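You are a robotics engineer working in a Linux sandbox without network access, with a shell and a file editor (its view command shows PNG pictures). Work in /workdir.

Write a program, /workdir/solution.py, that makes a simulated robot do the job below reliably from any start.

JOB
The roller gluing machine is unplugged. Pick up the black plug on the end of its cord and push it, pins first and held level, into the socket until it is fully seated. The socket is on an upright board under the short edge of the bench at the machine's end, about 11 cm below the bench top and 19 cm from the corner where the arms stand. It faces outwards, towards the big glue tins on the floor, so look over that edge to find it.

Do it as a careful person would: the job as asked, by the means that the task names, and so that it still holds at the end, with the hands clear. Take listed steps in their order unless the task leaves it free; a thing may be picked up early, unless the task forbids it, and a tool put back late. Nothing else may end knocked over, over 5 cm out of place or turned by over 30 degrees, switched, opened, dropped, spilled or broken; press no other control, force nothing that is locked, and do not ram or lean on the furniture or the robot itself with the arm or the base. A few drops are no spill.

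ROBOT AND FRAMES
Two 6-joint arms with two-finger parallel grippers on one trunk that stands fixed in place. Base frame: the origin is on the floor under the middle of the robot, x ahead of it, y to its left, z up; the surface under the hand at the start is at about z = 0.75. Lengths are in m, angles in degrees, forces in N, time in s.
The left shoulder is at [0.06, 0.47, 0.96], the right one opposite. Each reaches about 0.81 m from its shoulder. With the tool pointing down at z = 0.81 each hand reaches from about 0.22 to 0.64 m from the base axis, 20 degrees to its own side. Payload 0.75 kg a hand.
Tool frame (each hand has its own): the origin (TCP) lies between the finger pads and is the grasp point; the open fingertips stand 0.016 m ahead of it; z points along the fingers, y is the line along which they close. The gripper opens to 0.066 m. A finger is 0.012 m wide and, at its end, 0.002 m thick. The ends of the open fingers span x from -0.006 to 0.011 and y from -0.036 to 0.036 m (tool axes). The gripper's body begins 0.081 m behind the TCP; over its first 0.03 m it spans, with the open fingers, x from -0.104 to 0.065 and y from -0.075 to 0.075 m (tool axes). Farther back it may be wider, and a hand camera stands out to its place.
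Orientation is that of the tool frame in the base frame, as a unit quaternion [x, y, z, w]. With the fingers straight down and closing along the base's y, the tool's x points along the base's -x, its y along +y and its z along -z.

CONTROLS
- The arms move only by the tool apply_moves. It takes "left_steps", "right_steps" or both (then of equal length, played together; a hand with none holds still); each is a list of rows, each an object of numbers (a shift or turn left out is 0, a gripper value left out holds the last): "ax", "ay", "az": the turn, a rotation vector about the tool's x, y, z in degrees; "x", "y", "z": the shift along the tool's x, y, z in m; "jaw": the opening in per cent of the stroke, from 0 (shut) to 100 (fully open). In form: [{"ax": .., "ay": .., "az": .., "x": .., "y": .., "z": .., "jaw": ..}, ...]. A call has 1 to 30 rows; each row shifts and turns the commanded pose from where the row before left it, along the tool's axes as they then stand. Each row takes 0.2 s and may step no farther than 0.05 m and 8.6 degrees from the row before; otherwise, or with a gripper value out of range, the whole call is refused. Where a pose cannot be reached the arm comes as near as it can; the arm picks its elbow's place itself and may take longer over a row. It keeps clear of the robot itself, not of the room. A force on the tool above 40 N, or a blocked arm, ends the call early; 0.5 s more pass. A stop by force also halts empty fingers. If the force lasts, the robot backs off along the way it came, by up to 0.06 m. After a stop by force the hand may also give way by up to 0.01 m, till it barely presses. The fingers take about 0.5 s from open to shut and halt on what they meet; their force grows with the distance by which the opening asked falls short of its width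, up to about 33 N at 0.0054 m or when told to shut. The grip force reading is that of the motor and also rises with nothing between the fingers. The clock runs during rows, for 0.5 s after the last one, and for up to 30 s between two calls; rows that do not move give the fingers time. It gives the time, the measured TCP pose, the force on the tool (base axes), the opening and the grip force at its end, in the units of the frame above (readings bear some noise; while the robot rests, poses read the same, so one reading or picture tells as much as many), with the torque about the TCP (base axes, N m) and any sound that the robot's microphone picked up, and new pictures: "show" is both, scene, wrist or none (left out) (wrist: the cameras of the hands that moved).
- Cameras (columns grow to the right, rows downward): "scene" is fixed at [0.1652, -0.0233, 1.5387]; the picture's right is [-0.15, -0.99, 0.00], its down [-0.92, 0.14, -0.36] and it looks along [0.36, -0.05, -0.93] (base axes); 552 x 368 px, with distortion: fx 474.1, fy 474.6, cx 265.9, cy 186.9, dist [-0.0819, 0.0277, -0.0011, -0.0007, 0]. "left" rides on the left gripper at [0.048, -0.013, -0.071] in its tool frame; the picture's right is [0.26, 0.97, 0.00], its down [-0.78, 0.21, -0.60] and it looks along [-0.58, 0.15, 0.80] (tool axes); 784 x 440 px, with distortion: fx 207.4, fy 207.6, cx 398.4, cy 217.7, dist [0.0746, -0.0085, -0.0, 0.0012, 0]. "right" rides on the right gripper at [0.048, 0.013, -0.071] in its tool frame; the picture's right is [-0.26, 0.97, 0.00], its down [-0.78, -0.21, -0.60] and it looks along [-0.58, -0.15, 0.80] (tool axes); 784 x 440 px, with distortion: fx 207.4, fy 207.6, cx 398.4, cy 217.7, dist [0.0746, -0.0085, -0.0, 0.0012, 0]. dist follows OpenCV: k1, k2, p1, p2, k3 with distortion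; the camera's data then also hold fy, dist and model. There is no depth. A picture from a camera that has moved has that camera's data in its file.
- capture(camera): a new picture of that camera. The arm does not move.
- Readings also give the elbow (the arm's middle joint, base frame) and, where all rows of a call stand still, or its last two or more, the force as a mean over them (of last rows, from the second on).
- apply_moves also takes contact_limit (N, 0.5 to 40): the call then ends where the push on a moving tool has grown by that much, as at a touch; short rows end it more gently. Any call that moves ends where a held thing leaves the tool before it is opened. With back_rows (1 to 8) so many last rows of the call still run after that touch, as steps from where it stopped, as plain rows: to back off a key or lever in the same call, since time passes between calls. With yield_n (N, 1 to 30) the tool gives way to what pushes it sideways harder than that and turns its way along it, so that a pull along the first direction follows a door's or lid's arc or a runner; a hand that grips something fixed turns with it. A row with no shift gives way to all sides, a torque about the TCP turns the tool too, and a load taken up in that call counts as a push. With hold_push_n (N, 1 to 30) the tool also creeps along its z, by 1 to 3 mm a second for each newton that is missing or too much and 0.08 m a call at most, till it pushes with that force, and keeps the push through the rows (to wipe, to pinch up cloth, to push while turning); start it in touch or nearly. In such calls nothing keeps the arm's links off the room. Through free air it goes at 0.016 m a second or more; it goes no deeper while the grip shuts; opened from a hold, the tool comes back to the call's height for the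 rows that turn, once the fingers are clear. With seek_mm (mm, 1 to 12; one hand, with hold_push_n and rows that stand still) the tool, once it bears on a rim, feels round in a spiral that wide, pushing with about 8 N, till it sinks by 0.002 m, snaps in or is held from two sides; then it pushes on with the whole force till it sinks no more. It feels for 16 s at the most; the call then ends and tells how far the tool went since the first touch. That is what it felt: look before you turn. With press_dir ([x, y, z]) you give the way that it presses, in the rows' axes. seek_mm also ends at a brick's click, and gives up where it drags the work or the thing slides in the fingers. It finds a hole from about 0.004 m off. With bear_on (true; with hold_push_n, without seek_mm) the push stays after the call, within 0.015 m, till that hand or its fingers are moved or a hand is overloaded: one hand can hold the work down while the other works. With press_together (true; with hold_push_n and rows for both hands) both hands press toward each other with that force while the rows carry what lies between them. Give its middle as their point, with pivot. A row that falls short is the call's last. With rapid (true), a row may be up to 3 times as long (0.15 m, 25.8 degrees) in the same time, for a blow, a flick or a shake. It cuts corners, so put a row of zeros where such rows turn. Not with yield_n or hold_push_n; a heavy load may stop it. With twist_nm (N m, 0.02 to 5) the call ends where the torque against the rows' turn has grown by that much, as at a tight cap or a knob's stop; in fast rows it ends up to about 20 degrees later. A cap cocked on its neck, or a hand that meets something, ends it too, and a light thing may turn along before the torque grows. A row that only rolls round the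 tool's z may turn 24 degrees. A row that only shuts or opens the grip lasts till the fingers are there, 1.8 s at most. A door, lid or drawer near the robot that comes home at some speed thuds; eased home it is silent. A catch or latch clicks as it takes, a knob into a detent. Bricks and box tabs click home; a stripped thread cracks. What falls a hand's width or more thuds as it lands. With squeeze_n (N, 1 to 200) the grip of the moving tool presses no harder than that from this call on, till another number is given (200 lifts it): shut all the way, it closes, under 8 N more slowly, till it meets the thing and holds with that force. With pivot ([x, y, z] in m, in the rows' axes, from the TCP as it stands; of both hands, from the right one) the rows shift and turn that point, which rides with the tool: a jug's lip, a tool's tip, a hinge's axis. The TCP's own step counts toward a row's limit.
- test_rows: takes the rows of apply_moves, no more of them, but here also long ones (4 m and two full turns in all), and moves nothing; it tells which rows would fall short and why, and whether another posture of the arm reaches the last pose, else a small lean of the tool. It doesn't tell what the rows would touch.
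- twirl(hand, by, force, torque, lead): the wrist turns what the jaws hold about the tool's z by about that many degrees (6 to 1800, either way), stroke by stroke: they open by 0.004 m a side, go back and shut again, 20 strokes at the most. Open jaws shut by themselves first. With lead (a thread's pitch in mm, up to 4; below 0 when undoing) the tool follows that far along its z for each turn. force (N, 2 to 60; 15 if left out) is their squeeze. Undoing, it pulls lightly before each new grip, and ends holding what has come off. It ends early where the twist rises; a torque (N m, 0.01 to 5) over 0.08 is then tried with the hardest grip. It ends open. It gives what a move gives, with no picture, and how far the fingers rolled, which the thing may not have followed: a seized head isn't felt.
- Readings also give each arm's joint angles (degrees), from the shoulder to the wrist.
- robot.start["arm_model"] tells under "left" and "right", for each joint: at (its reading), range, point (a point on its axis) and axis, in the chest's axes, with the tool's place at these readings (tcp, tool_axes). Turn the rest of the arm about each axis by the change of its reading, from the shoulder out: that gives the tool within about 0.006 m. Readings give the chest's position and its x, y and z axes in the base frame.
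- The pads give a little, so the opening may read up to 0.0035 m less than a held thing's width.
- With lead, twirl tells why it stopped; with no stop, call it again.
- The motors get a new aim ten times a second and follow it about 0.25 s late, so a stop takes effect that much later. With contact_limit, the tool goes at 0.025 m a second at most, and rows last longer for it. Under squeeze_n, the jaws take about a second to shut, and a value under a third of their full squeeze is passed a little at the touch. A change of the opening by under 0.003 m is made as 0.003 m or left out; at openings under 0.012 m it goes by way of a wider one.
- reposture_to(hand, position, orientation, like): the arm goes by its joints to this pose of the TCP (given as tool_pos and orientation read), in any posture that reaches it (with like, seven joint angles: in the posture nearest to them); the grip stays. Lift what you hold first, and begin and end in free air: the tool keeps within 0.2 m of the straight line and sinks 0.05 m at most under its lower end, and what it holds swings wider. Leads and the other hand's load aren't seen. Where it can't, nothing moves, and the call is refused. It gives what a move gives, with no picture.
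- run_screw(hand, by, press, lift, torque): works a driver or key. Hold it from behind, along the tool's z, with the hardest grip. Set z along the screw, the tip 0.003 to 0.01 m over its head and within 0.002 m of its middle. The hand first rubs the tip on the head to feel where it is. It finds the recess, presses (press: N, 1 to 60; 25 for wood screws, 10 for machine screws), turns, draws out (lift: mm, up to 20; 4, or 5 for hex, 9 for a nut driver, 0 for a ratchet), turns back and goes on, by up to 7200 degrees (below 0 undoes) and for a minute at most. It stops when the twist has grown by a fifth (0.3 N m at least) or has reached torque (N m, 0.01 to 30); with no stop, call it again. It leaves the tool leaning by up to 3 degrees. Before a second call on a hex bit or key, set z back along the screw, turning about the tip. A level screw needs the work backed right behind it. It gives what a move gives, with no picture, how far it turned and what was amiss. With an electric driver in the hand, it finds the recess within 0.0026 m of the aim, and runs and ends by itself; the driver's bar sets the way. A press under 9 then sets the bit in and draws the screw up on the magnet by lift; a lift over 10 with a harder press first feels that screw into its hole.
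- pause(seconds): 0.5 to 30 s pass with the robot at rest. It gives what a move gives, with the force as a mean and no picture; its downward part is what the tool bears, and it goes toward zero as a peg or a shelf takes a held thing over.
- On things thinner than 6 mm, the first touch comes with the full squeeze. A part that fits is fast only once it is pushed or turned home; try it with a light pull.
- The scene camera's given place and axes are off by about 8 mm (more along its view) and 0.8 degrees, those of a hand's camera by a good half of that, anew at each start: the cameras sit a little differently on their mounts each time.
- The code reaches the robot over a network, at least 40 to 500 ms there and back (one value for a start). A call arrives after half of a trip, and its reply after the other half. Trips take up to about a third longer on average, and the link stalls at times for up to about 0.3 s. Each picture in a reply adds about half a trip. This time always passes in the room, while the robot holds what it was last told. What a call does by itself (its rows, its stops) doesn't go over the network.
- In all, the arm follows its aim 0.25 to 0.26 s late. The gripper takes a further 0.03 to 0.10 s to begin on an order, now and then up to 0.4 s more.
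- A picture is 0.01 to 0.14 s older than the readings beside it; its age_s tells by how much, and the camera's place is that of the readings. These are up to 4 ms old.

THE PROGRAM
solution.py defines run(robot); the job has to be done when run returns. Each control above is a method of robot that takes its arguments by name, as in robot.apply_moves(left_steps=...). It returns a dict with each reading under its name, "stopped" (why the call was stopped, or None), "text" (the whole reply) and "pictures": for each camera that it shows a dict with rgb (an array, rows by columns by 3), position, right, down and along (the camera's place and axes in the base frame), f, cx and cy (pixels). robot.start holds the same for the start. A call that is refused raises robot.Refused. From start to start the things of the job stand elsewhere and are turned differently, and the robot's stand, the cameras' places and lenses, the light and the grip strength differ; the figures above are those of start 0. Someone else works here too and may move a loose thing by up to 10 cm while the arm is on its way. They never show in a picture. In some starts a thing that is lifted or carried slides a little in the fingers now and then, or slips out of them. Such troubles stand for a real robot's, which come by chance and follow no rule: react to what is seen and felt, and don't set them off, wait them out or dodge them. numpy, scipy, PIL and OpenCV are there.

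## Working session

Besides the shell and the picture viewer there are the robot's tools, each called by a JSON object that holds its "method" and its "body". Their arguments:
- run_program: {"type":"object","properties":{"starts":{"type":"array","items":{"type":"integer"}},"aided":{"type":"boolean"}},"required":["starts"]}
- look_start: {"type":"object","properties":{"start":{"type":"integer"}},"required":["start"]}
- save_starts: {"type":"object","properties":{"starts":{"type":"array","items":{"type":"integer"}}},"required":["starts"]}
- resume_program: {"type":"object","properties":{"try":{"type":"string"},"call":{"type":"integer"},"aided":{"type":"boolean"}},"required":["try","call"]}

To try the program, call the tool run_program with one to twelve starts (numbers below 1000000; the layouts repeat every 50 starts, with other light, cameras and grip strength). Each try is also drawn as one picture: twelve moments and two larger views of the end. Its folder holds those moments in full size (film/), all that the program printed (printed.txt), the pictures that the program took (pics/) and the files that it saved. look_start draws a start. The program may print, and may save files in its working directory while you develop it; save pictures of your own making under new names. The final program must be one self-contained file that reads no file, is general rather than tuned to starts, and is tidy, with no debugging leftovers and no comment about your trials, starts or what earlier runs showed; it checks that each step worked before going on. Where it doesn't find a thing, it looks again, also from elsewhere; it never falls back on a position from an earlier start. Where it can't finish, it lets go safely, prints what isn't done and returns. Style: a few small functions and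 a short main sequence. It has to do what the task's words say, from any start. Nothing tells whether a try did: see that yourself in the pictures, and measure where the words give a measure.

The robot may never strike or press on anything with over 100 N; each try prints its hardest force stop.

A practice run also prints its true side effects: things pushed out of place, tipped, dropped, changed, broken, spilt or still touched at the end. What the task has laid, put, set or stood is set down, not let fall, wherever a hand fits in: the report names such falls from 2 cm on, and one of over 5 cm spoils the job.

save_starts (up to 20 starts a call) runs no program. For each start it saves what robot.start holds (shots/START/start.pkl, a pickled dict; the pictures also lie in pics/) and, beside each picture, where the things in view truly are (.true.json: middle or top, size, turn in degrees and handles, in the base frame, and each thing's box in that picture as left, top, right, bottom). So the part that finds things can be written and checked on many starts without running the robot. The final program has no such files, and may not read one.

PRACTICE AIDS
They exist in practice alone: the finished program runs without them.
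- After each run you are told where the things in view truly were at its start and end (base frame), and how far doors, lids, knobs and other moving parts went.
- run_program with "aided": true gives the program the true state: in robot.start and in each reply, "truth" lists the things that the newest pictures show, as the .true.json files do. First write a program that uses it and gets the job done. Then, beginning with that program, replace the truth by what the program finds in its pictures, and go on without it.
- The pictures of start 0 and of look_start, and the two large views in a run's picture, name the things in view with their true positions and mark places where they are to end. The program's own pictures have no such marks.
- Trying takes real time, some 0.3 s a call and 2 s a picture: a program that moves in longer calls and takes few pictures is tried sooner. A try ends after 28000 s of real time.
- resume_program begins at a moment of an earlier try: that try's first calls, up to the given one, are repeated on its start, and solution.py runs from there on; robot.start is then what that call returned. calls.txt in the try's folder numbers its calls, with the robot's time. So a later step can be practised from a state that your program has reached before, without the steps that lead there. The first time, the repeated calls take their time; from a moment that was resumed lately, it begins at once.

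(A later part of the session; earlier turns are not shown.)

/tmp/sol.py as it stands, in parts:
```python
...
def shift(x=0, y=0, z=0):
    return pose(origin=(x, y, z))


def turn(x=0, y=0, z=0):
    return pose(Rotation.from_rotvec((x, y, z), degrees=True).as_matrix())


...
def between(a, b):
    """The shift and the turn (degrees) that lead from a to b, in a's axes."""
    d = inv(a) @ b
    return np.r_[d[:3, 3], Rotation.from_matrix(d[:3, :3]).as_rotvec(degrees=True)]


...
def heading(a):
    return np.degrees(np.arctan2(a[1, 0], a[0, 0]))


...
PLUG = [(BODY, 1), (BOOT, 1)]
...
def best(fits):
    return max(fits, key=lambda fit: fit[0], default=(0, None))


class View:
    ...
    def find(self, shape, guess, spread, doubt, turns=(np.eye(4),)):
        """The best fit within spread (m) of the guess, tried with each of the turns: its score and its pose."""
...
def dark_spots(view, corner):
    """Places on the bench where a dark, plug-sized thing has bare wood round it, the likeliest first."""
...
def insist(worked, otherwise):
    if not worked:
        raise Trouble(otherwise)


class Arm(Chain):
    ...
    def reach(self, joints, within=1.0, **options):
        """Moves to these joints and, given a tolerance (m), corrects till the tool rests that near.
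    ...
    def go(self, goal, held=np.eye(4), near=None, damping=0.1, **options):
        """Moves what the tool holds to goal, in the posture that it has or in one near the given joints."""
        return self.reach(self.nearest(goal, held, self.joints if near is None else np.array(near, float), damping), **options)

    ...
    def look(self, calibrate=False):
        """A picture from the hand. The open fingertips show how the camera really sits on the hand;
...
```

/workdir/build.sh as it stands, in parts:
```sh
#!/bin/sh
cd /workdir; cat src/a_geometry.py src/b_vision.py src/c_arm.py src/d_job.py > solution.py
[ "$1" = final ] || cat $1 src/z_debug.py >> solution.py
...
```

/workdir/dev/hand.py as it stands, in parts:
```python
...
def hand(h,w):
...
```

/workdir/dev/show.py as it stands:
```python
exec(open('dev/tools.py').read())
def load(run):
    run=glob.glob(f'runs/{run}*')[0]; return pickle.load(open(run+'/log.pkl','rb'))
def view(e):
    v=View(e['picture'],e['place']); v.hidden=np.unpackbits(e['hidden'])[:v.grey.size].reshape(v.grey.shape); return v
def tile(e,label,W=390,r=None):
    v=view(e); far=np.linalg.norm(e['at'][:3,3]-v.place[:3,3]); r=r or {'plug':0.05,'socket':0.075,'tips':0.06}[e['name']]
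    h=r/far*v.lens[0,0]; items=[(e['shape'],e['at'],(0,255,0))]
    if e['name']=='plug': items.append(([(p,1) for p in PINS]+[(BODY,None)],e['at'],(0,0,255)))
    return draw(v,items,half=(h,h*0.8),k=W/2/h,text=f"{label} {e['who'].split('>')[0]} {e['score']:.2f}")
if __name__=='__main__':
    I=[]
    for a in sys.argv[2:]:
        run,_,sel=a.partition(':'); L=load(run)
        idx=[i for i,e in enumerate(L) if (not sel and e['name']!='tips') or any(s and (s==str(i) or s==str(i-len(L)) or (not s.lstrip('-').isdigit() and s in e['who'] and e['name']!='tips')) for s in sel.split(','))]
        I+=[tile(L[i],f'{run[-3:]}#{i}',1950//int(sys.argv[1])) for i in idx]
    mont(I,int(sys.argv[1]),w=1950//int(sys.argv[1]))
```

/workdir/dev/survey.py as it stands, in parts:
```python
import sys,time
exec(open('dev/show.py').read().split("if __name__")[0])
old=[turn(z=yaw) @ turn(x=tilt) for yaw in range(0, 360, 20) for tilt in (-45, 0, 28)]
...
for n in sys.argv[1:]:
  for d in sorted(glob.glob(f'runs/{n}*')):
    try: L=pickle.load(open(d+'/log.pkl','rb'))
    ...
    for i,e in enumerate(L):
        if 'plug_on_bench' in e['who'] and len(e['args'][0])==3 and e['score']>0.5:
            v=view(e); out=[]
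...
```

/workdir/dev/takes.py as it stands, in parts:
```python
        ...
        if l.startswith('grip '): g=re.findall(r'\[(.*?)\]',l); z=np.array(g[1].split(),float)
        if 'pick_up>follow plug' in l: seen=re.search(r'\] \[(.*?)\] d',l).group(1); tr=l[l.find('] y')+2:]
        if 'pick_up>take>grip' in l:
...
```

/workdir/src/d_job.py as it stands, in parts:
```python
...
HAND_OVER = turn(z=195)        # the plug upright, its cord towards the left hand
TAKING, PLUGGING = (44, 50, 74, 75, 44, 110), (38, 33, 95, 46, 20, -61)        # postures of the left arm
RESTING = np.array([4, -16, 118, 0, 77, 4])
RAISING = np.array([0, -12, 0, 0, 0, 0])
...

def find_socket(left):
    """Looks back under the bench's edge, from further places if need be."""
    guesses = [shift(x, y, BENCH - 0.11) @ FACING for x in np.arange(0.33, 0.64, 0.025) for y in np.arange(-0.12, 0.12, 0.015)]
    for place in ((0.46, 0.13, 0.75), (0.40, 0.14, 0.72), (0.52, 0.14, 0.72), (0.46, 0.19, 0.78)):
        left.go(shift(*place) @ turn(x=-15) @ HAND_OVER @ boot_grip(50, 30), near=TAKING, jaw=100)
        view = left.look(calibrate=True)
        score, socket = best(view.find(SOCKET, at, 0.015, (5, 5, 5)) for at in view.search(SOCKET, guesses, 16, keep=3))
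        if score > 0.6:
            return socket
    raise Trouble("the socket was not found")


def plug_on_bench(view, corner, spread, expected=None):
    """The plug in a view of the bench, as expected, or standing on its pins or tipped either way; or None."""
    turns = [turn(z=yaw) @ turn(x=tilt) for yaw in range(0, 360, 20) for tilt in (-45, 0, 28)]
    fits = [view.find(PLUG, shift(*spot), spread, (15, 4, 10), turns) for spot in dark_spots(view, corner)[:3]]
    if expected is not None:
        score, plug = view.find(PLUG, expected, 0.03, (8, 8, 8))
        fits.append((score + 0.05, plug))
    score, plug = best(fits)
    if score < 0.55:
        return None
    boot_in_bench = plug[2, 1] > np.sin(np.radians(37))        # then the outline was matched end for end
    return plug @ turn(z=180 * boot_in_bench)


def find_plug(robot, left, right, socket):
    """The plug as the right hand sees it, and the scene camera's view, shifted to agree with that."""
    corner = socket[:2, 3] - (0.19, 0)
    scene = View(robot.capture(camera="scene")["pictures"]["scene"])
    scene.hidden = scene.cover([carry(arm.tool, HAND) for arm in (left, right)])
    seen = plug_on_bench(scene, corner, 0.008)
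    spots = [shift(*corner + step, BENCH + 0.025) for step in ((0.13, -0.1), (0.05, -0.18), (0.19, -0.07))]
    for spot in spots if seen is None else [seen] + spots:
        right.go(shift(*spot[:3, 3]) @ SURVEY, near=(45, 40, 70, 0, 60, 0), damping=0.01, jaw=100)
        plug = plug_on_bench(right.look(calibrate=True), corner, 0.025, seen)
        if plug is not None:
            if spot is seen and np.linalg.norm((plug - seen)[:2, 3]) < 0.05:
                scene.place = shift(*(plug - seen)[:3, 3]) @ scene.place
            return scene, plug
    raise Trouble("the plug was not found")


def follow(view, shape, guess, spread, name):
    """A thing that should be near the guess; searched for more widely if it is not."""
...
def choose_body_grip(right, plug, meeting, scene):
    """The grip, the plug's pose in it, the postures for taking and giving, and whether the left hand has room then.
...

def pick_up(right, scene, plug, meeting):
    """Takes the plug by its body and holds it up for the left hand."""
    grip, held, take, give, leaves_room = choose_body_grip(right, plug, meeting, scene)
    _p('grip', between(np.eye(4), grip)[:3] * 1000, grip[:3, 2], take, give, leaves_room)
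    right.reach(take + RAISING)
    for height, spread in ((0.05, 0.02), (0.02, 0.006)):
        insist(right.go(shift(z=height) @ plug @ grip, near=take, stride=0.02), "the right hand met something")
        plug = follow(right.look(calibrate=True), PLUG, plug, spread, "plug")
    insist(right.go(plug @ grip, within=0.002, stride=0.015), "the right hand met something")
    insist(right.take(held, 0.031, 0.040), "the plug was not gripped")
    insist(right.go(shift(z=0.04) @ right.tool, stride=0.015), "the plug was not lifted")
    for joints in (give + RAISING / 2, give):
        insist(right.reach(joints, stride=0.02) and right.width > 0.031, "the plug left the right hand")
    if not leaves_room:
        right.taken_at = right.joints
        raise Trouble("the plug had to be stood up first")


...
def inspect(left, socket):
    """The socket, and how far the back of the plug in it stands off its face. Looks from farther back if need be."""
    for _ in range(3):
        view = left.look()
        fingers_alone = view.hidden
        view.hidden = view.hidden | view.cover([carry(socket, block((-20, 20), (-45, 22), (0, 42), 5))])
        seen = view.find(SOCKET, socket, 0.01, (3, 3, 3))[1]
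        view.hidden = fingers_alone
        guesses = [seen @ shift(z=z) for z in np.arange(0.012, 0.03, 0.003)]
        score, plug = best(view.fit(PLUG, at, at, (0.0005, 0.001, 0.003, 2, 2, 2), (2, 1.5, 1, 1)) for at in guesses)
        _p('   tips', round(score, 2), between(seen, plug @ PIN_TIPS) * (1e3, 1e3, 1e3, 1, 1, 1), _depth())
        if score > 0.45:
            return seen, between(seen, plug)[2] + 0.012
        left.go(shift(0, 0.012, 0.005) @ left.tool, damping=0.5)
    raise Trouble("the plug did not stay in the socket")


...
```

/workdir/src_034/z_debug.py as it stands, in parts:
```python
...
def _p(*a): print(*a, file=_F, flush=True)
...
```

```bash
cd /workdir && cat > dev/survey2.py <<'EOF'
import sys,time
exec(open('dev/show.py').read().split("if __name__")[0])
from multiprocessing import Pool
R3=[turn(x=t) for t in (-45,0,28)]
R5=R3+[turn(x=25)@turn(y=r) for r in (30,-30)]
ypr=lambda T: np.round(Rotation.from_matrix(T[:3,:3]).as_euler('ZXY',degrees=True))
def pob(view,corner,spread,rests,expected=None,mode=0):
    turns=[turn(z=yaw)@r for yaw in range(0,360,20) for r in rests]
    fits=[view.find(PLUG,shift(*spot),spread,(15,4,10),turns) for spot in dark_spots(view,corner)[:3]]
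    out=[]
    for m in mode:
        f=list(fits)
        if expected is not None:
            if m==0: s,p=view.find(PLUG,expected,0.03,(8,8,8))
            else: s,p=view.find(PLUG,shift(*expected[:3,3])@turn(z=heading(expected)),0.03,(8,8,8),rests)
            f.append((s+0.05,p))
        s,p=best(f)
        out.append(None if s<0.55 else p@turn(z=180*(p[2,1]>np.sin(np.radians(37)))))
    return out
def job(d):
    try: L=pickle.load(open(d+'/log.pkl','rb'))
    except: return []
    res=[];sc=hd=None;sock=None
    for i,e in enumerate(L):
        if e['name']=='socket' and 'find_socket' in e['who']: sock=e['at']
        if 'plug_on_bench' in e['who']:
            if e['picture']['rgb'].shape[1]==552: sc=e;hd=None
            else: hd=e
        if 'pick_up>follow' in e['who'] and e['args'][0][0]<0.015 and hd is not None and e['score']>0.65:
            corner=sock[:2,3]-(0.19,0); vs,vh=view(sc),view(hd); o=[]
            a=pob(vs,corner,0.008,R3,mode=[0])[0]; o+=pob(vh,corner,0.025,R3,a,[0])
            b=pob(vs,corner,0.008,R5,mode=[0])[0]; o+=pob(vh,corner,0.025,R5,b,[0,1]); o+=pob(vh,corner,0.025,R5,a,[0])
            err=[999 if p is None else round(np.linalg.norm(between(e['at'],p)[3:])) for p in o]
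            res.append((d[5:],i,ypr(e['at']),err)); hd=None
    return res
if __name__=='__main__':
    cv2.setNumThreads(1)
    ds=[d for n in sys.argv[1:] for d in sorted(glob.glob(f'runs/{n}*'))]
    with Pool(2) as P:
        A=[r for rs in P.map(job,ds,1) for r in rs]
    for r in A:
        if max(r[3])>12: print(*r)
    E=np.array([r[3] for r in A]); print(len(A),(E>12).sum(0),(E>25).sum(0),np.median(E,0))
EOF
ls runs | cut -c1-3 | uniq -c | tail -15 | tr '\n' ' '; OMP_NUM_THREADS=1 timeout 570 python dev/survey2.py 035 034 033 031 030
```

```text
      1 021       3 022       6 023       4 024       6 025       6 026       4 027       5 028       8 029       4 030       8 031       6 032       8 033       8 034       8 035 035_start3 35 [-55.   4.  -2.] [14, 12, 8, 14]
035_start8 24 [-45.  24.  32.] [45, 3, 3, 4]
035_start8 37 [-48.  23.  29.] [42, 3, 4, 6]
035_start8 50 [-49.  25.  27.] [35, 2, 5, 7]
034_start109 100 [-158.   27.   25.] [24, 2, 5, 3]
034_start29 133 [-79. -63. -24.] [27, 96, 112, 122]
034_start29 146 [-80. -67. -24.] [23, 99, 113, 119]
034_start3 47 [-54.  -0.   2.] [6, 37, 22, 6]
034_start3 162 [-113.    4.   -3.] [7, 40, 5, 7]
034_start3 278 [-121.    3.   -2.] [5, 46, 5, 5]
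031_start0 11 [-10.  20.   6.] [4, 4, 15, 4]
031_start9 145 [-150.   26.   37.] [32, 2, 2, 2]
030_start0 156 [177.  18.  17.] [26, 10, 21, 26]
61 [9 5 5 4] [6 5 2 3] [3. 3. 3. 3.]
```

```bash
cd /workdir && python - <<'EOF'
p='src/d_job.py'; s=open(p).read()
s=s.replace('''def plug_on_bench(view, corner, spread, expected=None):
    """The plug in a view of the bench, as expected, or standing on its pins or tipped either way; or None."""
    turns = [turn(z=yaw) @ turn(x=tilt) for yaw in range(0, 360, 20) for tilt in (-45, 0, 28)]
''','''def plug_on_bench(view, corner, spread, stances, expected=None):
    """The plug in a view of the bench, as expected or in one of the stances; or None."""
    turns = [turn(z=yaw) @ stance for yaw in range(0, 360, 20) for stance in stances]
''')
s=s.replace("seen = plug_on_bench(scene, corner, 0.008)","seen = plug_on_bench(scene, corner, 0.008, ON_BOTH_PINS)")
s=s.replace("corner, 0.025, seen)","corner, 0.025, ON_BOTH_PINS + ON_ONE_PIN, seen)")
s=s.replace('''TAKING, PLUGGING =''','''ON_BOTH_PINS = [turn(x=tilt) for tilt in (-45, 0, 28)]                         # how the plug may rest on the bench
ON_ONE_PIN = [turn(x=25) @ turn(y=roll) for roll in (-30, 30)]
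TAKING, PLUGGING =''')
old=s[s.index("    grip, held, take, give, leaves_room = choose_body_grip(right"):s.index('    insist(right.go(plug @ grip, within=0.002')]
new='''    for _ in range(3):
        grip, held, take, give, leaves_room = choose_body_grip(right, plug, meeting, scene)
        _p('grip', between(np.eye(4), grip)[:3] * 1000, grip[:3, 2], take, give, leaves_room)
        right.reach(take + RAISING)
        planned, plug = plug, hover(right, plug, grip, take, 0.05, 0.02)
        if np.linalg.norm(between(planned, plug)[3:]) < 18:
            break
        right.reach(right.joints + RAISING)
    plug = hover(right, plug, grip, take, 0.02, 0.006)
'''
s=s.replace(old,new)
s=s.replace('''def pick_up(right, scene, plug, meeting):
    """Takes the plug by its body and holds it up for the left hand."""
''','''def hover(right, plug, grip, posture, height, spread):
    """Takes the open hand to a height over its grip, and sees the plug from there."""
    insist(right.go(shift(z=height) @ plug @ grip, near=posture, stride=0.02), "the right hand met something")
    return follow(right.look(calibrate=True), PLUG, plug, spread, "plug")


def pick_up(right, scene, plug, meeting):
    """Takes the plug by its body and holds it up for the left hand. It plans anew if the plug looks otherwise from near."""
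''')
open(p,'w').write(s)
EOF
./build.sh; sed -n '/^def hover/,/^def plug_on_offer/p' src/d_job.py
```

```text
def hover(right, plug, grip, posture, height, spread):
    """Takes the open hand to a height over its grip, and sees the plug from there."""
    insist(right.go(shift(z=height) @ plug @ grip, near=posture, stride=0.02), "the right hand met something")
    return follow(right.look(calibrate=True), PLUG, plug, spread, "plug")


def pick_up(right, scene, plug, meeting):
    """Takes the plug by its body and holds it up for the left hand. It plans anew if the plug looks otherwise from near."""
    for _ in range(3):
        grip, held, take, give, leaves_room = choose_body_grip(right, plug, meeting, scene)
        _p('grip', between(np.eye(4), grip)[:3] * 1000, grip[:3, 2], take, give, leaves_room)
        right.reach(take + RAISING)
        planned, plug = plug, hover(right, plug, grip, take, 0.05, 0.02)
        if np.linalg.norm(between(planned, plug)[3:]) < 18:
            break
        right.reach(right.joints + RAISING)
    plug = hover(right, plug, grip, take, 0.02, 0.006)
    insist(right.go(plug @ grip, within=0.002, stride=0.015), "the right hand met something")
    insist(right.take(held, 0.031, 0.040), "the plug was not gripped")
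    insist(right.go(shift(z=0.04) @ right.tool, stride=0.015), "the plug was not lifted")
    for joints in (give + RAISING / 2, give):
        insist(right.reach(joints, stride=0.02) and right.width > 0.031, "the plug left the right hand")
    if not leaves_room:
        right.taken_at = right.joints
        raise Trouble("the plug had to be stood up first")


def plug_on_offer(view, right, guess, spread):
```

{"method": "run_program", "body": {"starts": [29,3,9,109,8,4,13,26], "aided": true}}

```text
start 29: the program ran to its end; ended at 527 s after 298 calls; force stops 0; side effects: none; picture: runs/036_start29/film.png
truly, at the start (base frame, m): roller gluing machine plug middle [0.557, -0.243, 0.771], turned 115.0 degrees; socket middle [0.53, -0.052, 0.64], turned -180.0 degrees; wooden mallet middle [0.794, -0.366, 0.804], turned 151.0 degrees; white work tray middle [0.665, -0.435, 0.765], turned 90.0 degrees; tangle of rubber bands middle [0.759, -0.335, 0.769], turned 105.0 degrees; tangle of rubber bands middle [0.737, -0.254, 0.769], turned 105.0 degrees; batch card middle [0.652, -0.62, 0.759], turned 99.0 degrees; glued block of batch cards middle [0.648, -0.625, 0.755], turned 92.0 degrees; tangle of rubber bands middle [0.715, -0.17, 0.769], turned 105.0 degrees
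truly, at the end (base frame, m): roller gluing machine plug middle [0.465, -0.045, 0.77], turned -180.0 degrees; socket middle [0.53, -0.052, 0.64], turned -180.0 degrees; white work tray middle [0.665, -0.435, 0.765], turned 90.0 degrees; wooden mallet middle [0.794, -0.366, 0.804], turned 151.0 degrees; batch card middle [0.652, -0.62, 0.759], turned 99.0 degrees; glued block of batch cards middle [0.648, -0.625, 0.755], turned 92.0 degrees
Once more: the pins did not go into the holes.
Once more: the plug left the right hand.
Once more: the plug is out of reach.
Once more: the plug is out of reach.
Once more: the plug is out of reach.
The plug is not seated: the plug is out of reach.

start 3: the program ran to its end; ended at 183 s after 100 calls; force stops 0; side effects: none; picture: runs/036_start3/film.png
truly, at the start (base frame, m): roller gluing machine plug middle [0.443, -0.06, 0.766], turned -55.0 degrees; socket middle [0.48, -0.002, 0.64], turned -180.0 degrees; wooden mallet middle [0.744, -0.316, 0.804], turned 151.0 degrees; roller gluing machine cord middle [0.576, 0.002, 0.661]; tangle of rubber bands middle [0.665, -0.12, 0.769], turned 105.0 degrees
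truly, at the end (base frame, m): roller gluing machine plug middle [0.48, 0.012, 0.64], turned 0.0 degrees; socket middle [0.48, -0.002, 0.64], turned -180.0 degrees; roller gluing machine cord middle [0.606, 0.012, 0.707]; tangle of rubber bands middle [0.665, -0.12, 0.769], turned 105.0 degrees; tangle of rubber bands middle [0.723, -0.105, 0.769], turned 105.0 degrees; white work tray middle [0.615, -0.385, 0.765], turned 90.0 degrees; batch card middle [0.602, -0.57, 0.759], turned 99.0 degrees; glued block of batch cards middle [0.598, -0.575, 0.755], turned 92.0 degrees; tangle of rubber bands middle [0.687, -0.204, 0.769], turned 105.0 degrees; wooden mallet middle [0.744, -0.316, 0.804], turned 151.0 degrees; rubber band tin middle [0.716, -0.195, 0.769], turned 105.0 degrees; rubber stamp middle [0.595, -0.7, 0.79], turned 90.0 degrees
Once more: the plug had to be stood up first.
The plug is seated in the socket.

start 9: the program ran to its end; ended at 548 s after 435 calls; force stops 0; side effects: none; picture: runs/036_start9/film.png
truly, at the start (base frame, m): roller gluing machine plug middle [0.523, -0.135, 0.771], turned -85.0 degrees; socket middle [0.53, -0.052, 0.64], turned -180.0 degrees; wooden mallet middle [0.795, -0.366, 0.804], turned 151.0 degrees
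truly, at the end (base frame, m): roller gluing machine plug middle [0.529, -0.032, 0.64], turned 2.0 degrees; socket middle [0.53, -0.052, 0.64], turned -180.0 degrees; white work tray middle [0.665, -0.435, 0.765], turned 90.0 degrees; wooden mallet middle [0.795, -0.366, 0.804], turned 151.0 degrees; batch card middle [0.652, -0.62, 0.759], turned 99.0 degrees; glued block of batch cards middle [0.648, -0.625, 0.755], turned 92.0 degrees
Once more: the pins did not go into the holes.
The plug is not seated: the plug is in the socket but did not click home.

start 109: the program ran to its end; ended at 202 s after 128 calls; force stops 0; side effects: none; picture: runs/036_start109/film.png
truly, at the start (base frame, m): roller gluing machine plug middle [0.523, -0.136, 0.771], turned -85.0 degrees; socket middle [0.53, -0.052, 0.64], turned -180.0 degrees; wooden mallet middle [0.794, -0.366, 0.804], turned 151.0 degrees; white work tray middle [0.665, -0.435, 0.765], turned 90.0 degrees
truly, at the end (base frame, m): roller gluing machine plug middle [0.529, -0.032, 0.64], turned 2.0 degrees; socket middle [0.53, -0.052, 0.64], turned -180.0 degrees; white work tray middle [0.665, -0.435, 0.765], turned 90.0 degrees; wooden mallet middle [0.794, -0.366, 0.804], turned 151.0 degrees; batch card middle [0.652, -0.62, 0.759], turned 99.0 degrees; glued block of batch cards middle [0.648, -0.625, 0.755], turned 92.0 degrees
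The plug is not seated: the plug is in the socket but did not click home.

start 8: the program ran to its end; ended at 192 s after 107 calls; force stops 0; side effects: none; picture: runs/036_start8/film.png
truly, at the start (base frame, m): roller gluing machine plug middle [0.396, -0.041, 0.766], turned -54.0 degrees; socket middle [0.48, -0.002, 0.64], turned -180.0 degrees; roller gluing machine cord middle [0.558, 0.003, 0.661]; wooden mallet middle [0.744, -0.316, 0.804], turned 151.0 degrees; tangle of rubber bands middle [0.665, -0.12, 0.769], turned 105.0 degrees
truly, at the end (base frame, m): roller gluing machine plug middle [0.48, 0.012, 0.64], turned 1.0 degrees; socket middle [0.48, -0.002, 0.64], turned -180.0 degrees; roller gluing machine cord middle [0.612, -0.004, 0.575]; tangle of rubber bands middle [0.665, -0.12, 0.769], turned 105.0 degrees; tangle of rubber bands middle [0.723, -0.105, 0.769], turned 105.0 degrees; white work tray middle [0.615, -0.385, 0.765], turned 90.0 degrees; batch card middle [0.602, -0.57, 0.759], turned 99.0 degrees; glued block of batch cards middle [0.598, -0.575, 0.755], turned 92.0 degrees; wooden mallet middle [0.744, -0.316, 0.804], turned 151.0 degrees; tangle of rubber bands middle [0.687, -0.204, 0.769], turned 105.0 degrees; rubber band tin middle [0.716, -0.195, 0.769], turned 105.0 degrees; rubber stamp middle [0.595, -0.7, 0.79], turned 90.0 degrees; tangle of rubber bands middle [0.745, -0.187, 0.769], turned 105.0 degrees
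Once more: the plug had to be stood up first.
The plug is seated in the socket.

start 4: the program ran to its end; ended at 305 s after 158 calls; force stops 6, the hardest at 40 N; side effects: none; picture: runs/036_start4/film.png
truly, at the start (base frame, m): roller gluing machine plug middle [0.511, -0.056, 0.771], turned -125.0 degrees; socket middle [0.48, 0.048, 0.64], turned -180.0 degrees; wooden mallet middle [0.744, -0.266, 0.804], turned 151.0 degrees; tangle of rubber bands middle [0.665, -0.07, 0.769], turned 105.0 degrees; tangle of rubber bands middle [0.687, -0.154, 0.769], turned 105.0 degrees; white work tray middle [0.615, -0.335, 0.765], turned 90.0 degrees
truly, at the end (base frame, m): roller gluing machine plug middle [0.48, 0.062, 0.64], turned 1.0 degrees; socket middle [0.48, 0.048, 0.64], turned -180.0 degrees; roller gluing machine cord middle [0.65, 0.069, 0.645]; tangle of rubber bands middle [0.665, -0.07, 0.769], turned 105.0 degrees; tangle of rubber bands middle [0.723, -0.055, 0.769], turned 105.0 degrees; batch card middle [0.602, -0.52, 0.759], turned 99.0 degrees; glued block of batch cards middle [0.598, -0.525, 0.755], turned 92.0 degrees; white work tray middle [0.615, -0.335, 0.765], turned 90.0 degrees; rubber stamp middle [0.595, -0.65, 0.79], turned 90.0 degrees; tangle of rubber bands middle [0.687, -0.154, 0.769], turned 105.0 degrees; rubber band tin middle [0.716, -0.145, 0.769], turned 105.0 degrees; tangle of rubber bands middle [0.745, -0.137, 0.769], turned 105.0 degrees; wooden mallet middle [0.744, -0.266, 0.804], turned 151.0 degrees
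Once more: the right hand met something.
Once more: the plug left the right hand.
The plug is seated in the socket.

start 13: the program ran to its end; ended at 107 s after 73 calls; force stops 0; side effects: none; picture: runs/036_start13/film.png
truly, at the start (base frame, m): roller gluing machine plug middle [0.396, -0.082, 0.771], turned -163.0 degrees; socket middle [0.48, 0.048, 0.64], turned -180.0 degrees; wooden mallet middle [0.745, -0.266, 0.804], turned 151.0 degrees; tangle of rubber bands middle [0.665, -0.07, 0.769], turned 105.0 degrees; tangle of rubber bands middle [0.687, -0.153, 0.769], turned 105.0 degrees; white work tray middle [0.615, -0.335, 0.765], turned 90.0 degrees
truly, at the end (base frame, m): roller gluing machine plug middle [0.48, 0.062, 0.64], turned 1.0 degrees; socket middle [0.48, 0.048, 0.64], turned -180.0 degrees; roller gluing machine cord middle [0.666, 0.046, 0.609]; tangle of rubber bands middle [0.665, -0.07, 0.769], turned 105.0 degrees; batch card middle [0.602, -0.52, 0.759], turned 99.0 degrees; glued block of batch cards middle [0.598, -0.525, 0.755], turned 92.0 degrees; white work tray middle [0.615, -0.335, 0.765], turned 90.0 degrees; rubber stamp middle [0.595, -0.65, 0.79], turned 90.0 degrees; tangle of rubber bands middle [0.687, -0.153, 0.769], turned 105.0 degrees; rubber band tin middle [0.716, -0.144, 0.769], turned 105.0 degrees; wooden mallet middle [0.745, -0.266, 0.804], turned 151.0 degrees
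The plug is seated in the socket.

start 26: the program ran to its end; ended at 129 s after 91 calls; force stops 0; side effects: none; picture: runs/036_start26/film.png
truly, at the start (base frame, m): roller gluing machine plug middle [0.494, -0.135, 0.771], turned -157.0 degrees; socket middle [0.48, 0.048, 0.64], turned -180.0 degrees; wooden mallet middle [0.744, -0.266, 0.804], turned 151.0 degrees; white work tray middle [0.615, -0.335, 0.765], turned 90.0 degrees; tangle of rubber bands middle [0.709, -0.235, 0.769], turned 105.0 degrees; tangle of rubber bands middle [0.687, -0.154, 0.769], turned 105.0 degrees; glue pot lid middle [0.77, -0.359, 0.834], turned 90.0 degrees; tangle of rubber bands middle [0.665, -0.07, 0.769], turned 105.0 degrees; rubber band tin middle [0.716, -0.145, 0.769], turned 105.0 degrees; yellow pull ring middle [0.721, -0.409, 0.752], turned 98.0 degrees; yellow glue pot middle [0.77, -0.359, 0.793], turned 90.0 degrees; tangle of rubber bands middle [0.767, -0.219, 0.769], turned 105.0 degrees; tangle of rubber bands middle [0.745, -0.137, 0.769], turned 105.0 degrees; tangle of rubber bands middle [0.723, -0.055, 0.769], turned 105.0 degrees; tally sheet middle [0.737, -0.507, 0.764], its own corners [[0.822, -0.577, 0.763], [0.831, -0.45, 0.764], [0.652, -0.437, 0.764], [0.643, -0.565, 0.763]], 100% lying open; tally book middle [0.753, -0.509, 0.758], turned 86.0 degrees
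truly, at the end (base frame, m): roller gluing machine plug middle [0.48, 0.062, 0.64], turned 0.0 degrees; socket middle [0.48, 0.048, 0.64], turned -180.0 degrees; roller gluing machine cord middle [0.694, 0.059, 0.608]; tangle of rubber bands middle [0.665, -0.07, 0.769], turned 105.0 degrees; tangle of rubber bands middle [0.723, -0.055, 0.769], turned 105.0 degrees; batch card middle [0.602, -0.52, 0.759], turned 99.0 degrees; glued block of batch cards middle [0.598, -0.525, 0.755], turned 92.0 degrees; white work tray middle [0.615, -0.335, 0.765], turned 90.0 degrees; rubber stamp middle [0.595, -0.65, 0.79], turned 90.0 degrees; tangle of rubber bands middle [0.687, -0.154, 0.769], turned 105.0 degrees; rubber band tin middle [0.716, -0.145, 0.769], turned 105.0 degrees; tangle of rubber bands middle [0.745, -0.137, 0.769], turned 105.0 degrees; wooden mallet middle [0.744, -0.266, 0.804], turned 151.0 degrees
The plug is seated in the socket.
```

```bash
cd /workdir && grep "press_home\|finger\|tips.*T" runs/036_start109/debug.txt | sed 's/press_home>//' | cut -c1-220 | tail -110
```

```text
c39 t76 #19 fetch_and_start>start_pins>sight>plug_in_fingers plug 0.82 at [510.9  36.2 682.3] [ 11.2 -87.4  16.4] d [ 0.1  0.2 -0.6 -1.3 -0.5 -1. ] (0.1s) T[517.  40. 684.] y3.0 t90
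   tips [-11.6 -44.2  59.4   0.8  -1.4   3.8] T59/90
c41 t79 #21 fetch_and_start>start_pins>sight>plug_in_fingers plug 0.84 at [519.2   7.3 650.9] [-37.2 -86.6 -30.2] d [-0.1  0.1  0.1  0.1 -0.1 -0.3] (0.1s) T[525.  11. 653.] y1.0 t90
   tips [ -4.6 -12.   30.2   1.    0.1   1.3] T30/90
c43 t82 #23 fetch_and_start>start_pins>sight>plug_in_fingers plug 0.85 at [521.9  -8.2 642.2] [-58.3 -86.3 -51.8] d [-0.   0.  -0.  -0.1 -0.5 -0.4] (0.1s) T[527.  -6. 644.] y1.0 t91
   tips [-2.5 -3.5 12.8  0.1 -0.1  0.3] T13/91
c45 t84 #25 fetch_and_start>start_pins>line_up>sight>plug_in_fingers plug 0.85 at [523.7 -14.  636.9] [-64.  -86.6 -57.1] d [-0.1 -0.1  0.1 -0.2  0.4 -0.2] (0.1s) T[529. -13. 639.] y1.0 t91
   tips [-1.1  1.1  6.5 -0.1  0.1  0.2] T6/91
c47 t86 #26 fetch_and_start>start_pins>line_up>sight>plug_in_fingers plug 0.85 at [524.2 -16.8 636. ] [-63.6 -86.7 -56.8] d [-0.1 -0.1  0.1 -0.2  0.1 -0.1] (0.1s) T[529. -17. 638.] y1.0 t91
   tips [-0.6  1.6  3.2 -0.2 -0.   0.1] T2/91
c49 t88 #27 fetch_and_start>start_pins>line_up>sight>plug_in_fingers plug 0.83 at [525.2 -19.8 637.3] [-62.  -86.6 -55.9] d [ 0.1  0.2 -0.1  0.1 -0.2  0.3] (0.1s) T[530. -20. 640.] y1.0 t91
   tips [ 0.4  0.2 -0.7 -0.4 -0.5 -0.2] T-1/91
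c51 t91 #28 fetch_and_start>start_pins>slide_in>urge>sight>plug_in_fingers plug 0.85 at [524.9 -22.2 637.9] [-64.  -86.3 -57.6] d [ 0.2  0.1 -0.   0.2 -0.1  0.1] (0.1s) T[529. -22. 640.] y1.0 t91
   tips [ 0.1  0.5 -3.  -0.4 -0.4 -0.5] T-3/91
c53 t93 #29 fetch_and_start>start_pins>slide_in>urge>sight>plug_in_fingers plug 0.85 at [524.6 -23.5 636.9] [-70.  -86.5 -64.1] d [ 0.2  0.  -0.2 -0.2 -0.3 -0.1] (0.1s) T[529. -23. 639.] y2.0 t92
   tips [ 0.1  0.9 -4.5 -0.8 -0.9 -0.5] T-4/92
c55 t96 #30 fetch_and_start>start_pins>slide_in>urge>sight>plug_in_fingers plug 0.83 at [524.4 -24.4 637. ] [-63.8 -87.  -57.7] d [-0.1 -0.1 -0.   0.3  0.3  0.9] (0.1s) T[529. -24. 639.] y2.0 t92
   tips [ 0.1  0.9 -5.4 -0.9 -0.9 -0.3] T-5/92
c57 t98 #31 fetch_and_start>start_pins>slide_in>urge>sight>plug_in_fingers plug 0.83 at [523.7 -24.9 636.6] [-52.3 -86.9 -45.6] d [-0.2 -0.2  0.2  0.5  0.8  0.7] (0.1s) T[529. -25. 639.] y2.0 t92
   tips [-0.3  1.2 -6.2 -0.3 -0.3  0.2] T-6/92
c59 t101 #32 fetch_and_start>start_pins>slide_in>urge>sight>plug_in_fingers plug 0.82 at [523.5 -25.  636.5] [-48.7 -86.8 -42.2] d [-0.2 -0.1  0.3  0.3  0.3  0.4] (0.1s) T[529. -26. 640.] y3.0 t91
   tips [-0.5  1.1 -6.8  0.1 -0.5  0.4] T-7/91
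c61 t104 #33 fetch_and_start>start_pins>slide_in>urge>sight>plug_in_fingers plug 0.82 at [523.5 -28.3 636.5] [-50.2 -86.8 -45.7] d [ 0.3  0.2 -0.2 -0.  -1.9  0.2] (0.1s) T[529. -28. 640.] y3.0 t91
   tips [ 0.6  0.9 -9.3  0.  -2.   0.1] T-9/91
  c62 relax left p[518.4 -22.3 678.3] q[ 45.   69.1  62.2  77.2   7.1 -88.3] lag[-0.  -0.9  0.2  1.3 -0.4 -1.3] w9.6 F[-4.1  2.3  3.5] {'rest': 1}
  c63 grip left p[522.2 -20.2 679.9] q[ 44.7  69.   62.1  77.9   6.9 -88.7] lag[ 0.3 -0.8  0.3  0.6 -0.2 -1. ] w29.4 F[-2.8  3.6  5.9] {'jaw': 45, 'rest': 2}
  c64 go>reach>lead_to left p[507.9  18.5 696.7] q[ 42.5  60.6  74.9  78.6   8.9 -90.9] lag[-0.1 -2.2  0.7 -1.1 -0.4  1. ] w29.7 F[  8.   -5.6 -16.1] {'stride': 0.01}
  c65 go>reach>lead_to left p[522.   22.5 660.8] q[  41.8   67.1   68.3   70.7    7.9 -109.8] lag[-0.2  0.5  0.1  0.2 -0.5 -0.8] w65.7 F[-6.1  4.7 12. ] {'jaw': 100}
c66 t111 #34 inspect socket 0.70 at [513.4 -49.3 634.3] [-62.7 -86.3 -57.3] d [-8.   2.  -0.4 -0.2 -1.2 -0.4] (0.1s) 
   tips 0.73 [  0.2   1.1 -10.5  -0.8   0.2   2.6] T-9/92
  c67 go>reach>lead_to left p[509.8   8.9 648.1] q[  44.3   69.1   66.9   70.1    4.9 -107.5] lag[ 0.1  0.7  0.2  5.5 -0.7 -5.8] w65.7 F[-3.7  4.2 13. ] {'stride': 0.01}
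c68 t114 #35 inspect socket 0.71 at [517.5 -46.9 635.2] [-59.1 -87.1 -53.7] d [ 3.9 -0.6  2.7 -0.3 -0.   0.8] (0.1s) 
   tips 0.75 [ -0.1   0.7 -11.4  -1.2   0.1   2.1] T-9/92
  c69 push>grip left p[510.2   8.4 648.1] q[  44.3   69.2   66.7   68.7    4.9 -106.5] lag[ 0.1  0.6  0.4  6.8 -0.8 -6.9] w0.0 F[-3.8  2.8 11. ] {'jaw': 0, 'rest': 2}
  c70 push>go>reach>lead_to left p[507.7   1.7 650.7] q[ 46.1  69.2  66.9  63.8   0.7 -99.5] lag[ 0.1  0.6 -0.3  6.2 -0.6 -6.2] w0.0 F[-2.9  2.5 12.9] {'stride': 0.01}
  c71 push>go>reach>lead_to left p[509.7  -0.4 653.2] q[  46.1   69.2   66.4   80.5    0.6 -116.2] lag[  0.1   0.6  -0.1 -10.5  -0.5  10.5] w0.0 F[-4.3  2.  13.3] {'stride': 0.01}
   finger 6 [-3.4 -6.7 36.7  5.  -2.8  0.8]
  c72 push>press left p[505.7  -4.7 653.1] q[ 46.7  69.3  66.2  57.9   0.6 -93.7] lag[  0.4   0.2  -0.1  22.5   0.  -22.6] w0.0 F[-1.8  3.5  8.5] {'rest': 2}
   finger 12 [-7.  -6.9 32.   5.1 -2.3  0.8]
  c73 push>press left p[502.7  -8.1 653.5] q[  47.1   69.3   66.2   66.2    0.2 -101.6] lag[ 1.5 -0.1 -0.7 -8.2  0.1  8. ] w0.0 F[-1.   7.  10.1] {'rest': 2}
   finger 17 [-9.7 -7.6 28.3  5.  -2.4  0.6]
  c74 push>relax left p[503.5  -7.6 653.5] q[  47.    69.3   66.2   72.9    0.3 -108.4] lag[-0.  -0.9  0.2 -6.7 -0.4  6.8] w0.0 F[  2.3  -2.8 -10.9] {'rest': 1}
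  c75 push>go>reach>lead_to left p[499.9  16.3 665.1] q[  45.6   64.5   73.2   69.1    0.8 -105.4] lag[-0.1 -2.2  0.9  3.5 -0.2 -3.5] w0.0 F[  6.   -4.6 -16.8] {'stride': 0.01}
  c76 push>grip left p[499.5  17.5 665.3] q[ 45.6  64.3  73.5  61.2   0.9 -97.4] lag[ -0.1  -2.    0.6  11.3  -0.2 -11.5] w66.0 F[  5.6  -3.4 -15.6] {'jaw': 100, 'rest': 2}
c77 t126 #36 inspect socket 0.76 at [511.5 -47.8 632.7] [-72.7 -87.7 -67.3] d [-6.   2.3 -1.5 -0.8 -0.   0.2] (0.1s) 
   tips 0.74 [  0.3   0.3 -15.2  -0.9   0.4   1.3] T-12/91
  c78 go>reach>lead_to left p[508.    8.4 646. ] q[  45.5   69.2   67.5   65.1    1.1 -100.4] lag[-0.2  0.6 -0.2 -2.3  0.2  2. ] w66.0 F[-5.7  2.4 12.8] {'stride': 0.01}
c79 t129 #37 inspect socket 0.70 at [512.8 -48.4 633.2] [-67.3 -87.7 -61.8] d [ 1.3 -0.5 -0.4  0.2  0.   0.1] (0.1s) 
   tips 0.74 [  0.3   0.2 -14.5  -0.6   0.3   1.2] T-12/91
  c80 push>grip left p[507.4   8.2 645.4] q[ 45.5  69.3  67.3  59.2   1.6 -94.7] lag[-0.2  0.5 -0.   3.5 -0.2 -3.7] w0.0 F[-5.4  2.1 12.9] {'jaw': 0, 'rest': 2}
  c81 push>go>reach>lead_to left p[504.1  -3.6 651.2] q[ 46.8  69.3  66.6  53.2   0.2 -87.7] lag[ 0.1  0.5 -0.1  6.5 -0.4 -6.9] w0.0 F[-3.3  2.5 11.6] {'stride': 0.01}
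   finger 6 [-4.2 -7.1 34.9  5.4 -3.3  1.1]
  c82 push>press left p[502.2  -7.  652.1] q[ 47.1  69.3  66.4  57.6   0.2 -92.3] lag[ 0.6  0.2 -0.1 -4.5 -0.1  4.3] w0.0 F[-5.   4.1 13.5] {'rest': 2}
   finger 12 [-5.7 -8.2 31.3  5.4 -2.9  0.8]
  c83 push>press left p[502.4  -8.2 652.9] q[ 47.2  69.4  66.2  59.4   0.3 -94.2] lag[ 1.8 -0.2 -0.4 -1.8  0.   1.8] w0.0 F[-3.8  7.8 13.7] {'rest': 2}
   finger 17 [-5.4 -9.  30.1  5.3 -2.7  0.7]
  c84 push>relax left p[504.2  -8.2 654.1] q[ 47.   69.4  66.   59.2   0.4 -94.1] lag[ 0.  -0.9  0.4  0.2 -0.3 -0.1] w0.0 F[-4.4  1.6  4. ] {'rest': 1}
  c85 push>go>reach>lead_to left p[499.6  16.5 664.9] q[ 45.7  64.5  73.3  59.3   0.7 -94.8] lag[-0.1 -2.1  0.8 -0.5 -0.1  0.3] w0.0 F[  6.6  -4.2 -17. ] {'stride': 0.01}
  c86 push>grip left p[499.4  17.7 665. ] q[  45.6   64.3   73.6   64.5    0.9 -100.3] lag[-0.  -1.9  0.5 -5.6 -0.3  5.7] w65.7 F[  5.9  -3.4 -15.2] {'jaw': 100, 'rest': 2}
c87 t141 #38 inspect socket 0.75 at [512.  -47.3 631.9] [-66.3 -87.7 -60.7] d [-0.9  1.4  0.9  0.   0.1 -0. ] (0.1s) 
   tips 0.76 [  0.4   0.2 -15.8  -0.9   0.2   0.8] T-13/91
  c88 go>reach>lead_to left p[509.8   9.7 646.8] q[ 45.3  69.1  67.4  53.5   1.4 -89.2] lag[ -0.    0.7   0.1  12.   -0.  -12.2] w65.7 F[-6.7  2.  12.8] {'stride': 0.01}
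c89 t144 #39 inspect socket 0.70 at [514.7 -46.9 633.2] [-55.  -87.5 -49.3] d [ 2.7 -1.3  0.7  0.5  0.1  0.1] (0.1s) 
   tips 0.73 [  0.3   0.3 -15.   -0.6   0.3   1.1] T-13/91
  c90 push>grip left p[508.7   9.  645.9] q[ 45.4  69.2  67.3  52.2   1.5 -87.8] lag[ -0.1   0.6   0.1  13.4  -0.2 -13.6] w0.0 F[-5.5  1.5 11.6] {'jaw': 0, 'rest': 2}
  c91 push>go>reach>lead_to left p[505.9   0.1 650. ] q[  46.3   69.3   66.8   66.3    0.6 -101.4] lag[  0.3   0.5  -0.2 -13.7  -0.8  13.6] w0.0 F[-4.4  1.8 11.8] {'stride': 0.01}
  c92 push>go>reach>lead_to left p[506.3  -1.5 651.1] q[ 46.5  69.3  66.6  55.7   0.2 -90.9] lag[ 0.2  0.5 -0.1 -3.2 -0.5  3. ] w0.0 F[-5.2  1.8 12.4] {'stride': 0.01}
   finger 6 [-4.1 -6.6 35.6  5.3 -3.3  0.6]
  c93 push>press left p[500.8  -7.6 652. ] q[ 47.3  69.3  66.5  27.4   0.2 -62.8] lag[  0.2   0.3  -0.2  28.2  -0.  -28.3] w0.0 F[-4.7  2.2 11. ] {'rest': 2}
   finger 12 [-9.1 -7.9 28.9  5.3 -2.5  0.5]
  c94 push>relax left p[501.   -7.3 651.7] q[ 47.2  69.3  66.5  50.1   0.2 -85.3] lag[ -0.   -0.9   0.2 -22.7  -0.3  22.5] w0.0 F[ 1.8 -1.8 -4.1] {'rest': 1}
  c95 push>go>reach>lead_to left p[495.1  17.  663. ] q[ 46.1  64.3  74.1  53.3   0.  -89. ] lag[-0.2 -1.9  0.5 -3.6 -0.4  3.3] w0.0 F[  7.9  -3.9 -17.2] {'stride': 0.01}
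  c96 push>grip left p[494.9  18.  662.2] q[ 46.1  64.3  74.2  53.2   0.  -88.9] lag[-0.2 -1.9  0.4 -3.5 -0.4  3.2] w66.0 F[  7.5  -3.8 -17.1] {'jaw': 100, 'rest': 2}
c97 t155 #40 inspect socket 0.77 at [512.  -47.3 630.5] [-49.3 -87.3 -43.4] d [-2.7  2.6 -0.7  0.3  0.3  0. ] (0.1s) 
   tips 0.75 [  0.1   0.3 -15.3  -0.8   0.3   1.2] T-13/91
  c98 go>reach>lead_to left p[506.5   8.6 646. ] q[ 45.8  69.   67.9  46.1   0.5 -82.4] lag[-0.4  0.8 -0.3  7.5  0.3 -7.6] w66.0 F[-7.3  1.3 12.9] {'stride': 0.01}
c99 t158 #41 inspect socket 0.72 at [512.6 -48.2 632.2] [-40.3 -87.4 -34.4] d [ 0.7 -1.7 -0.7  0.2 -0.   0.4] (0.1s) 
   tips 0.72 [  0.3   0.2 -15.   -0.7   0.5   1. ] T-13/91
  c100 push>grip left p[507.1   8.7 645.1] q[ 45.6  69.2  67.6  56.4   1.  -92.6] lag[-0.2  0.6 -0.  -2.8 -0.2  2.7] w0.0 F[-7.4  1.4 12.7] {'jaw': 0, 'rest': 2}
  c101 push>go>reach>lead_to left p[503.5  -4.3 652. ] q[ 46.8  69.2  66.6  53.1   0.4 -88. ] lag[ 0.1  0.6 -0.1  3.8 -0.5 -4.4] w0.0 F[-5.   1.7 12.4] {'stride': 0.01}
  c102 push>go>reach>lead_to left p[506.   -1.6 651.2] q[ 46.5  69.3  66.6  52.3   0.4 -87.8] lag[-0.   0.5  0.8  4.6 -0.5 -4.6] w0.0 F[0.  0.5 3.5] {'stride': 0.01}
  c103 push>go>reach>lead_to left p[503.7  -1.3 649.3] q[ 46.7  69.3  66.9  36.6   0.2 -71.7] lag[  0.2   0.5   0.7  20.3  -0.3 -20.7] w0.0 F[2.  0.6 2. ] {'stride': 0.01}
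   finger 6 [-5.  -5.4 37.   4.9 -3.5  0.6]
  c104 push>press left p[499.1  -7.2 650.2] q[ 47.3  69.3  66.7  50.8   0.3 -86.2] lag[  0.3   0.4  -0.2 -14.4  -0.4  14.2] w0.0 F[-5.2  2.6 10.9] {'rest': 2}
   finger 12 [-9.  -6.7 30.6  4.9 -2.6  0.2]
  c105 push>relax left p[499.2  -6.9 650. ] q[ 47.3  69.3  66.7  59.1   0.3 -94.2] lag[-0.1 -0.9  0.1 -8.3 -0.2  8. ] w0.0 F[ 2.6 -0.6 -5.2] {'rest': 1}
  c106 push>go>reach>lead_to left p[493.   17.7 659.8] q[ 46.1  64.5  74.1  41.5   0.5 -77.3] lag[ -0.2  -2.    0.7  17.2  -0.  -17.3] w0.0 F[  7.6  -3.9 -17.6] {'stride': 0.01}
  c107 push>grip left p[492.9  18.7 659.4] q[ 46.   64.5  74.2  50.3   0.7 -86.3] lag[-0.1 -1.9  0.5  8.4 -0.2 -8.3] w66.0 F[  7.2  -3.8 -16.6] {'jaw': 100, 'rest': 2}
c108 t170 #42 inspect socket 0.76 at [512.1 -48.6 631. ] [-43.9 -87.3 -38.1] d [-0.4  1.1 -0.5  0.  -0.1 -0.2] (0.1s) 
   tips 0.74 [  0.1   0.2 -14.9  -0.7   0.5   1.1] T-13/91
  c109 go>reach>lead_to left p[506.8   8.2 646.3] q[ 45.7  69.1  67.7  60.8   0.8 -96.5] lag[ -0.2   0.7  -0.2 -10.    0.    9.5] w66.0 F[-7.2  1.2 13.7] {'stride': 0.01}
c110 t172 #43 inspect socket 0.71 at [512.7 -48.2 631.9] [-43.3 -87.6 -37.5] d [ 0.5 -0.8  0.5 -0.2  0.   0.2] (0.1s) 
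   tips 0.71 [  0.5   0.2 -15.1  -0.6   0.3   0.8] T-13/91
  c111 push>grip left p[507.4   8.2 645. ] q[ 45.7  69.3  67.3  50.4   1.1 -86.2] lag[-0.2  0.5  0.2  0.5 -0.2 -0.8] w0.0 F[-7.   1.1 11.6] {'jaw': 0, 'rest': 2}
  c112 push>go>reach>lead_to left p[505.1  -4.4 652.1] q[ 46.7  69.3  66.2  48.6   0.7 -83.8] lag[ 0.2  0.5  0.2  2.3 -0.8 -2.2] w0.0 F[-5.2  1.2 12.7] {'stride': 0.01}
  c113 push>go>reach>lead_to left p[504.6  -3.5 651.5] q[ 46.7  69.3  66.5  52.    0.5 -87.2] lag[ 0.2  0.5  0.8 -1.1 -0.8  1.2] w0.0 F[2.5 0.9 2.4] {'stride': 0.01}
   finger 6 [-3.9 -8.2 34.9  4.9 -3.1  0.4]
  c114 push>press left p[500.9  -6.9 651.8] q[ 47.2  69.2  66.6  61.4   0.3 -96.7] lag[ 0.5  0.4 -0.1 -9.4 -0.3  9.4] w0.0 F[-3.7  2.6  9.5] {'rest': 2}
   finger 12 [-7.3 -8.7 31.2  4.9 -2.7  0.2]
  c115 push>relax left p[501.9  -6.6 651.2] q[ 47.   69.4  66.2  41.4   0.7 -76.8] lag[  0.1  -1.1   0.5  20.   -0.7 -19.9] w0.0 F[-2.6 -0.1 -0.5] {'rest': 1}
  c116 push>go>reach>lead_to left p[498.8  18.9 660.9] q[ 45.7  64.8  73.5  58.5   0.2 -94.5] lag[ -0.1  -2.1   0.9 -17.4  -0.5  17.4] w0.0 F[  8.1  -4.3 -17.1] {'stride': 0.01}
  c117 push>grip left p[498.4  20.4 660.4] q[ 45.7  64.7  73.8  46.8   0.2 -82.7] lag[-0.  -2.1  0.6 -5.8 -0.5  5.5] w66.0 F[  8.9  -3.6 -17.1] {'jaw': 100, 'rest': 2}
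c118 t184 #44 inspect socket 0.76 at [512.4 -46.1 630.1] [-51.  -87.6 -45.3] d [-0.6  1.8  2.  -0.2 -0.1 -0.2] (0.1s) 
   tips 0.74 [  0.3   0.3 -15.5  -0.5   0.1   1.2] T-13/91
```

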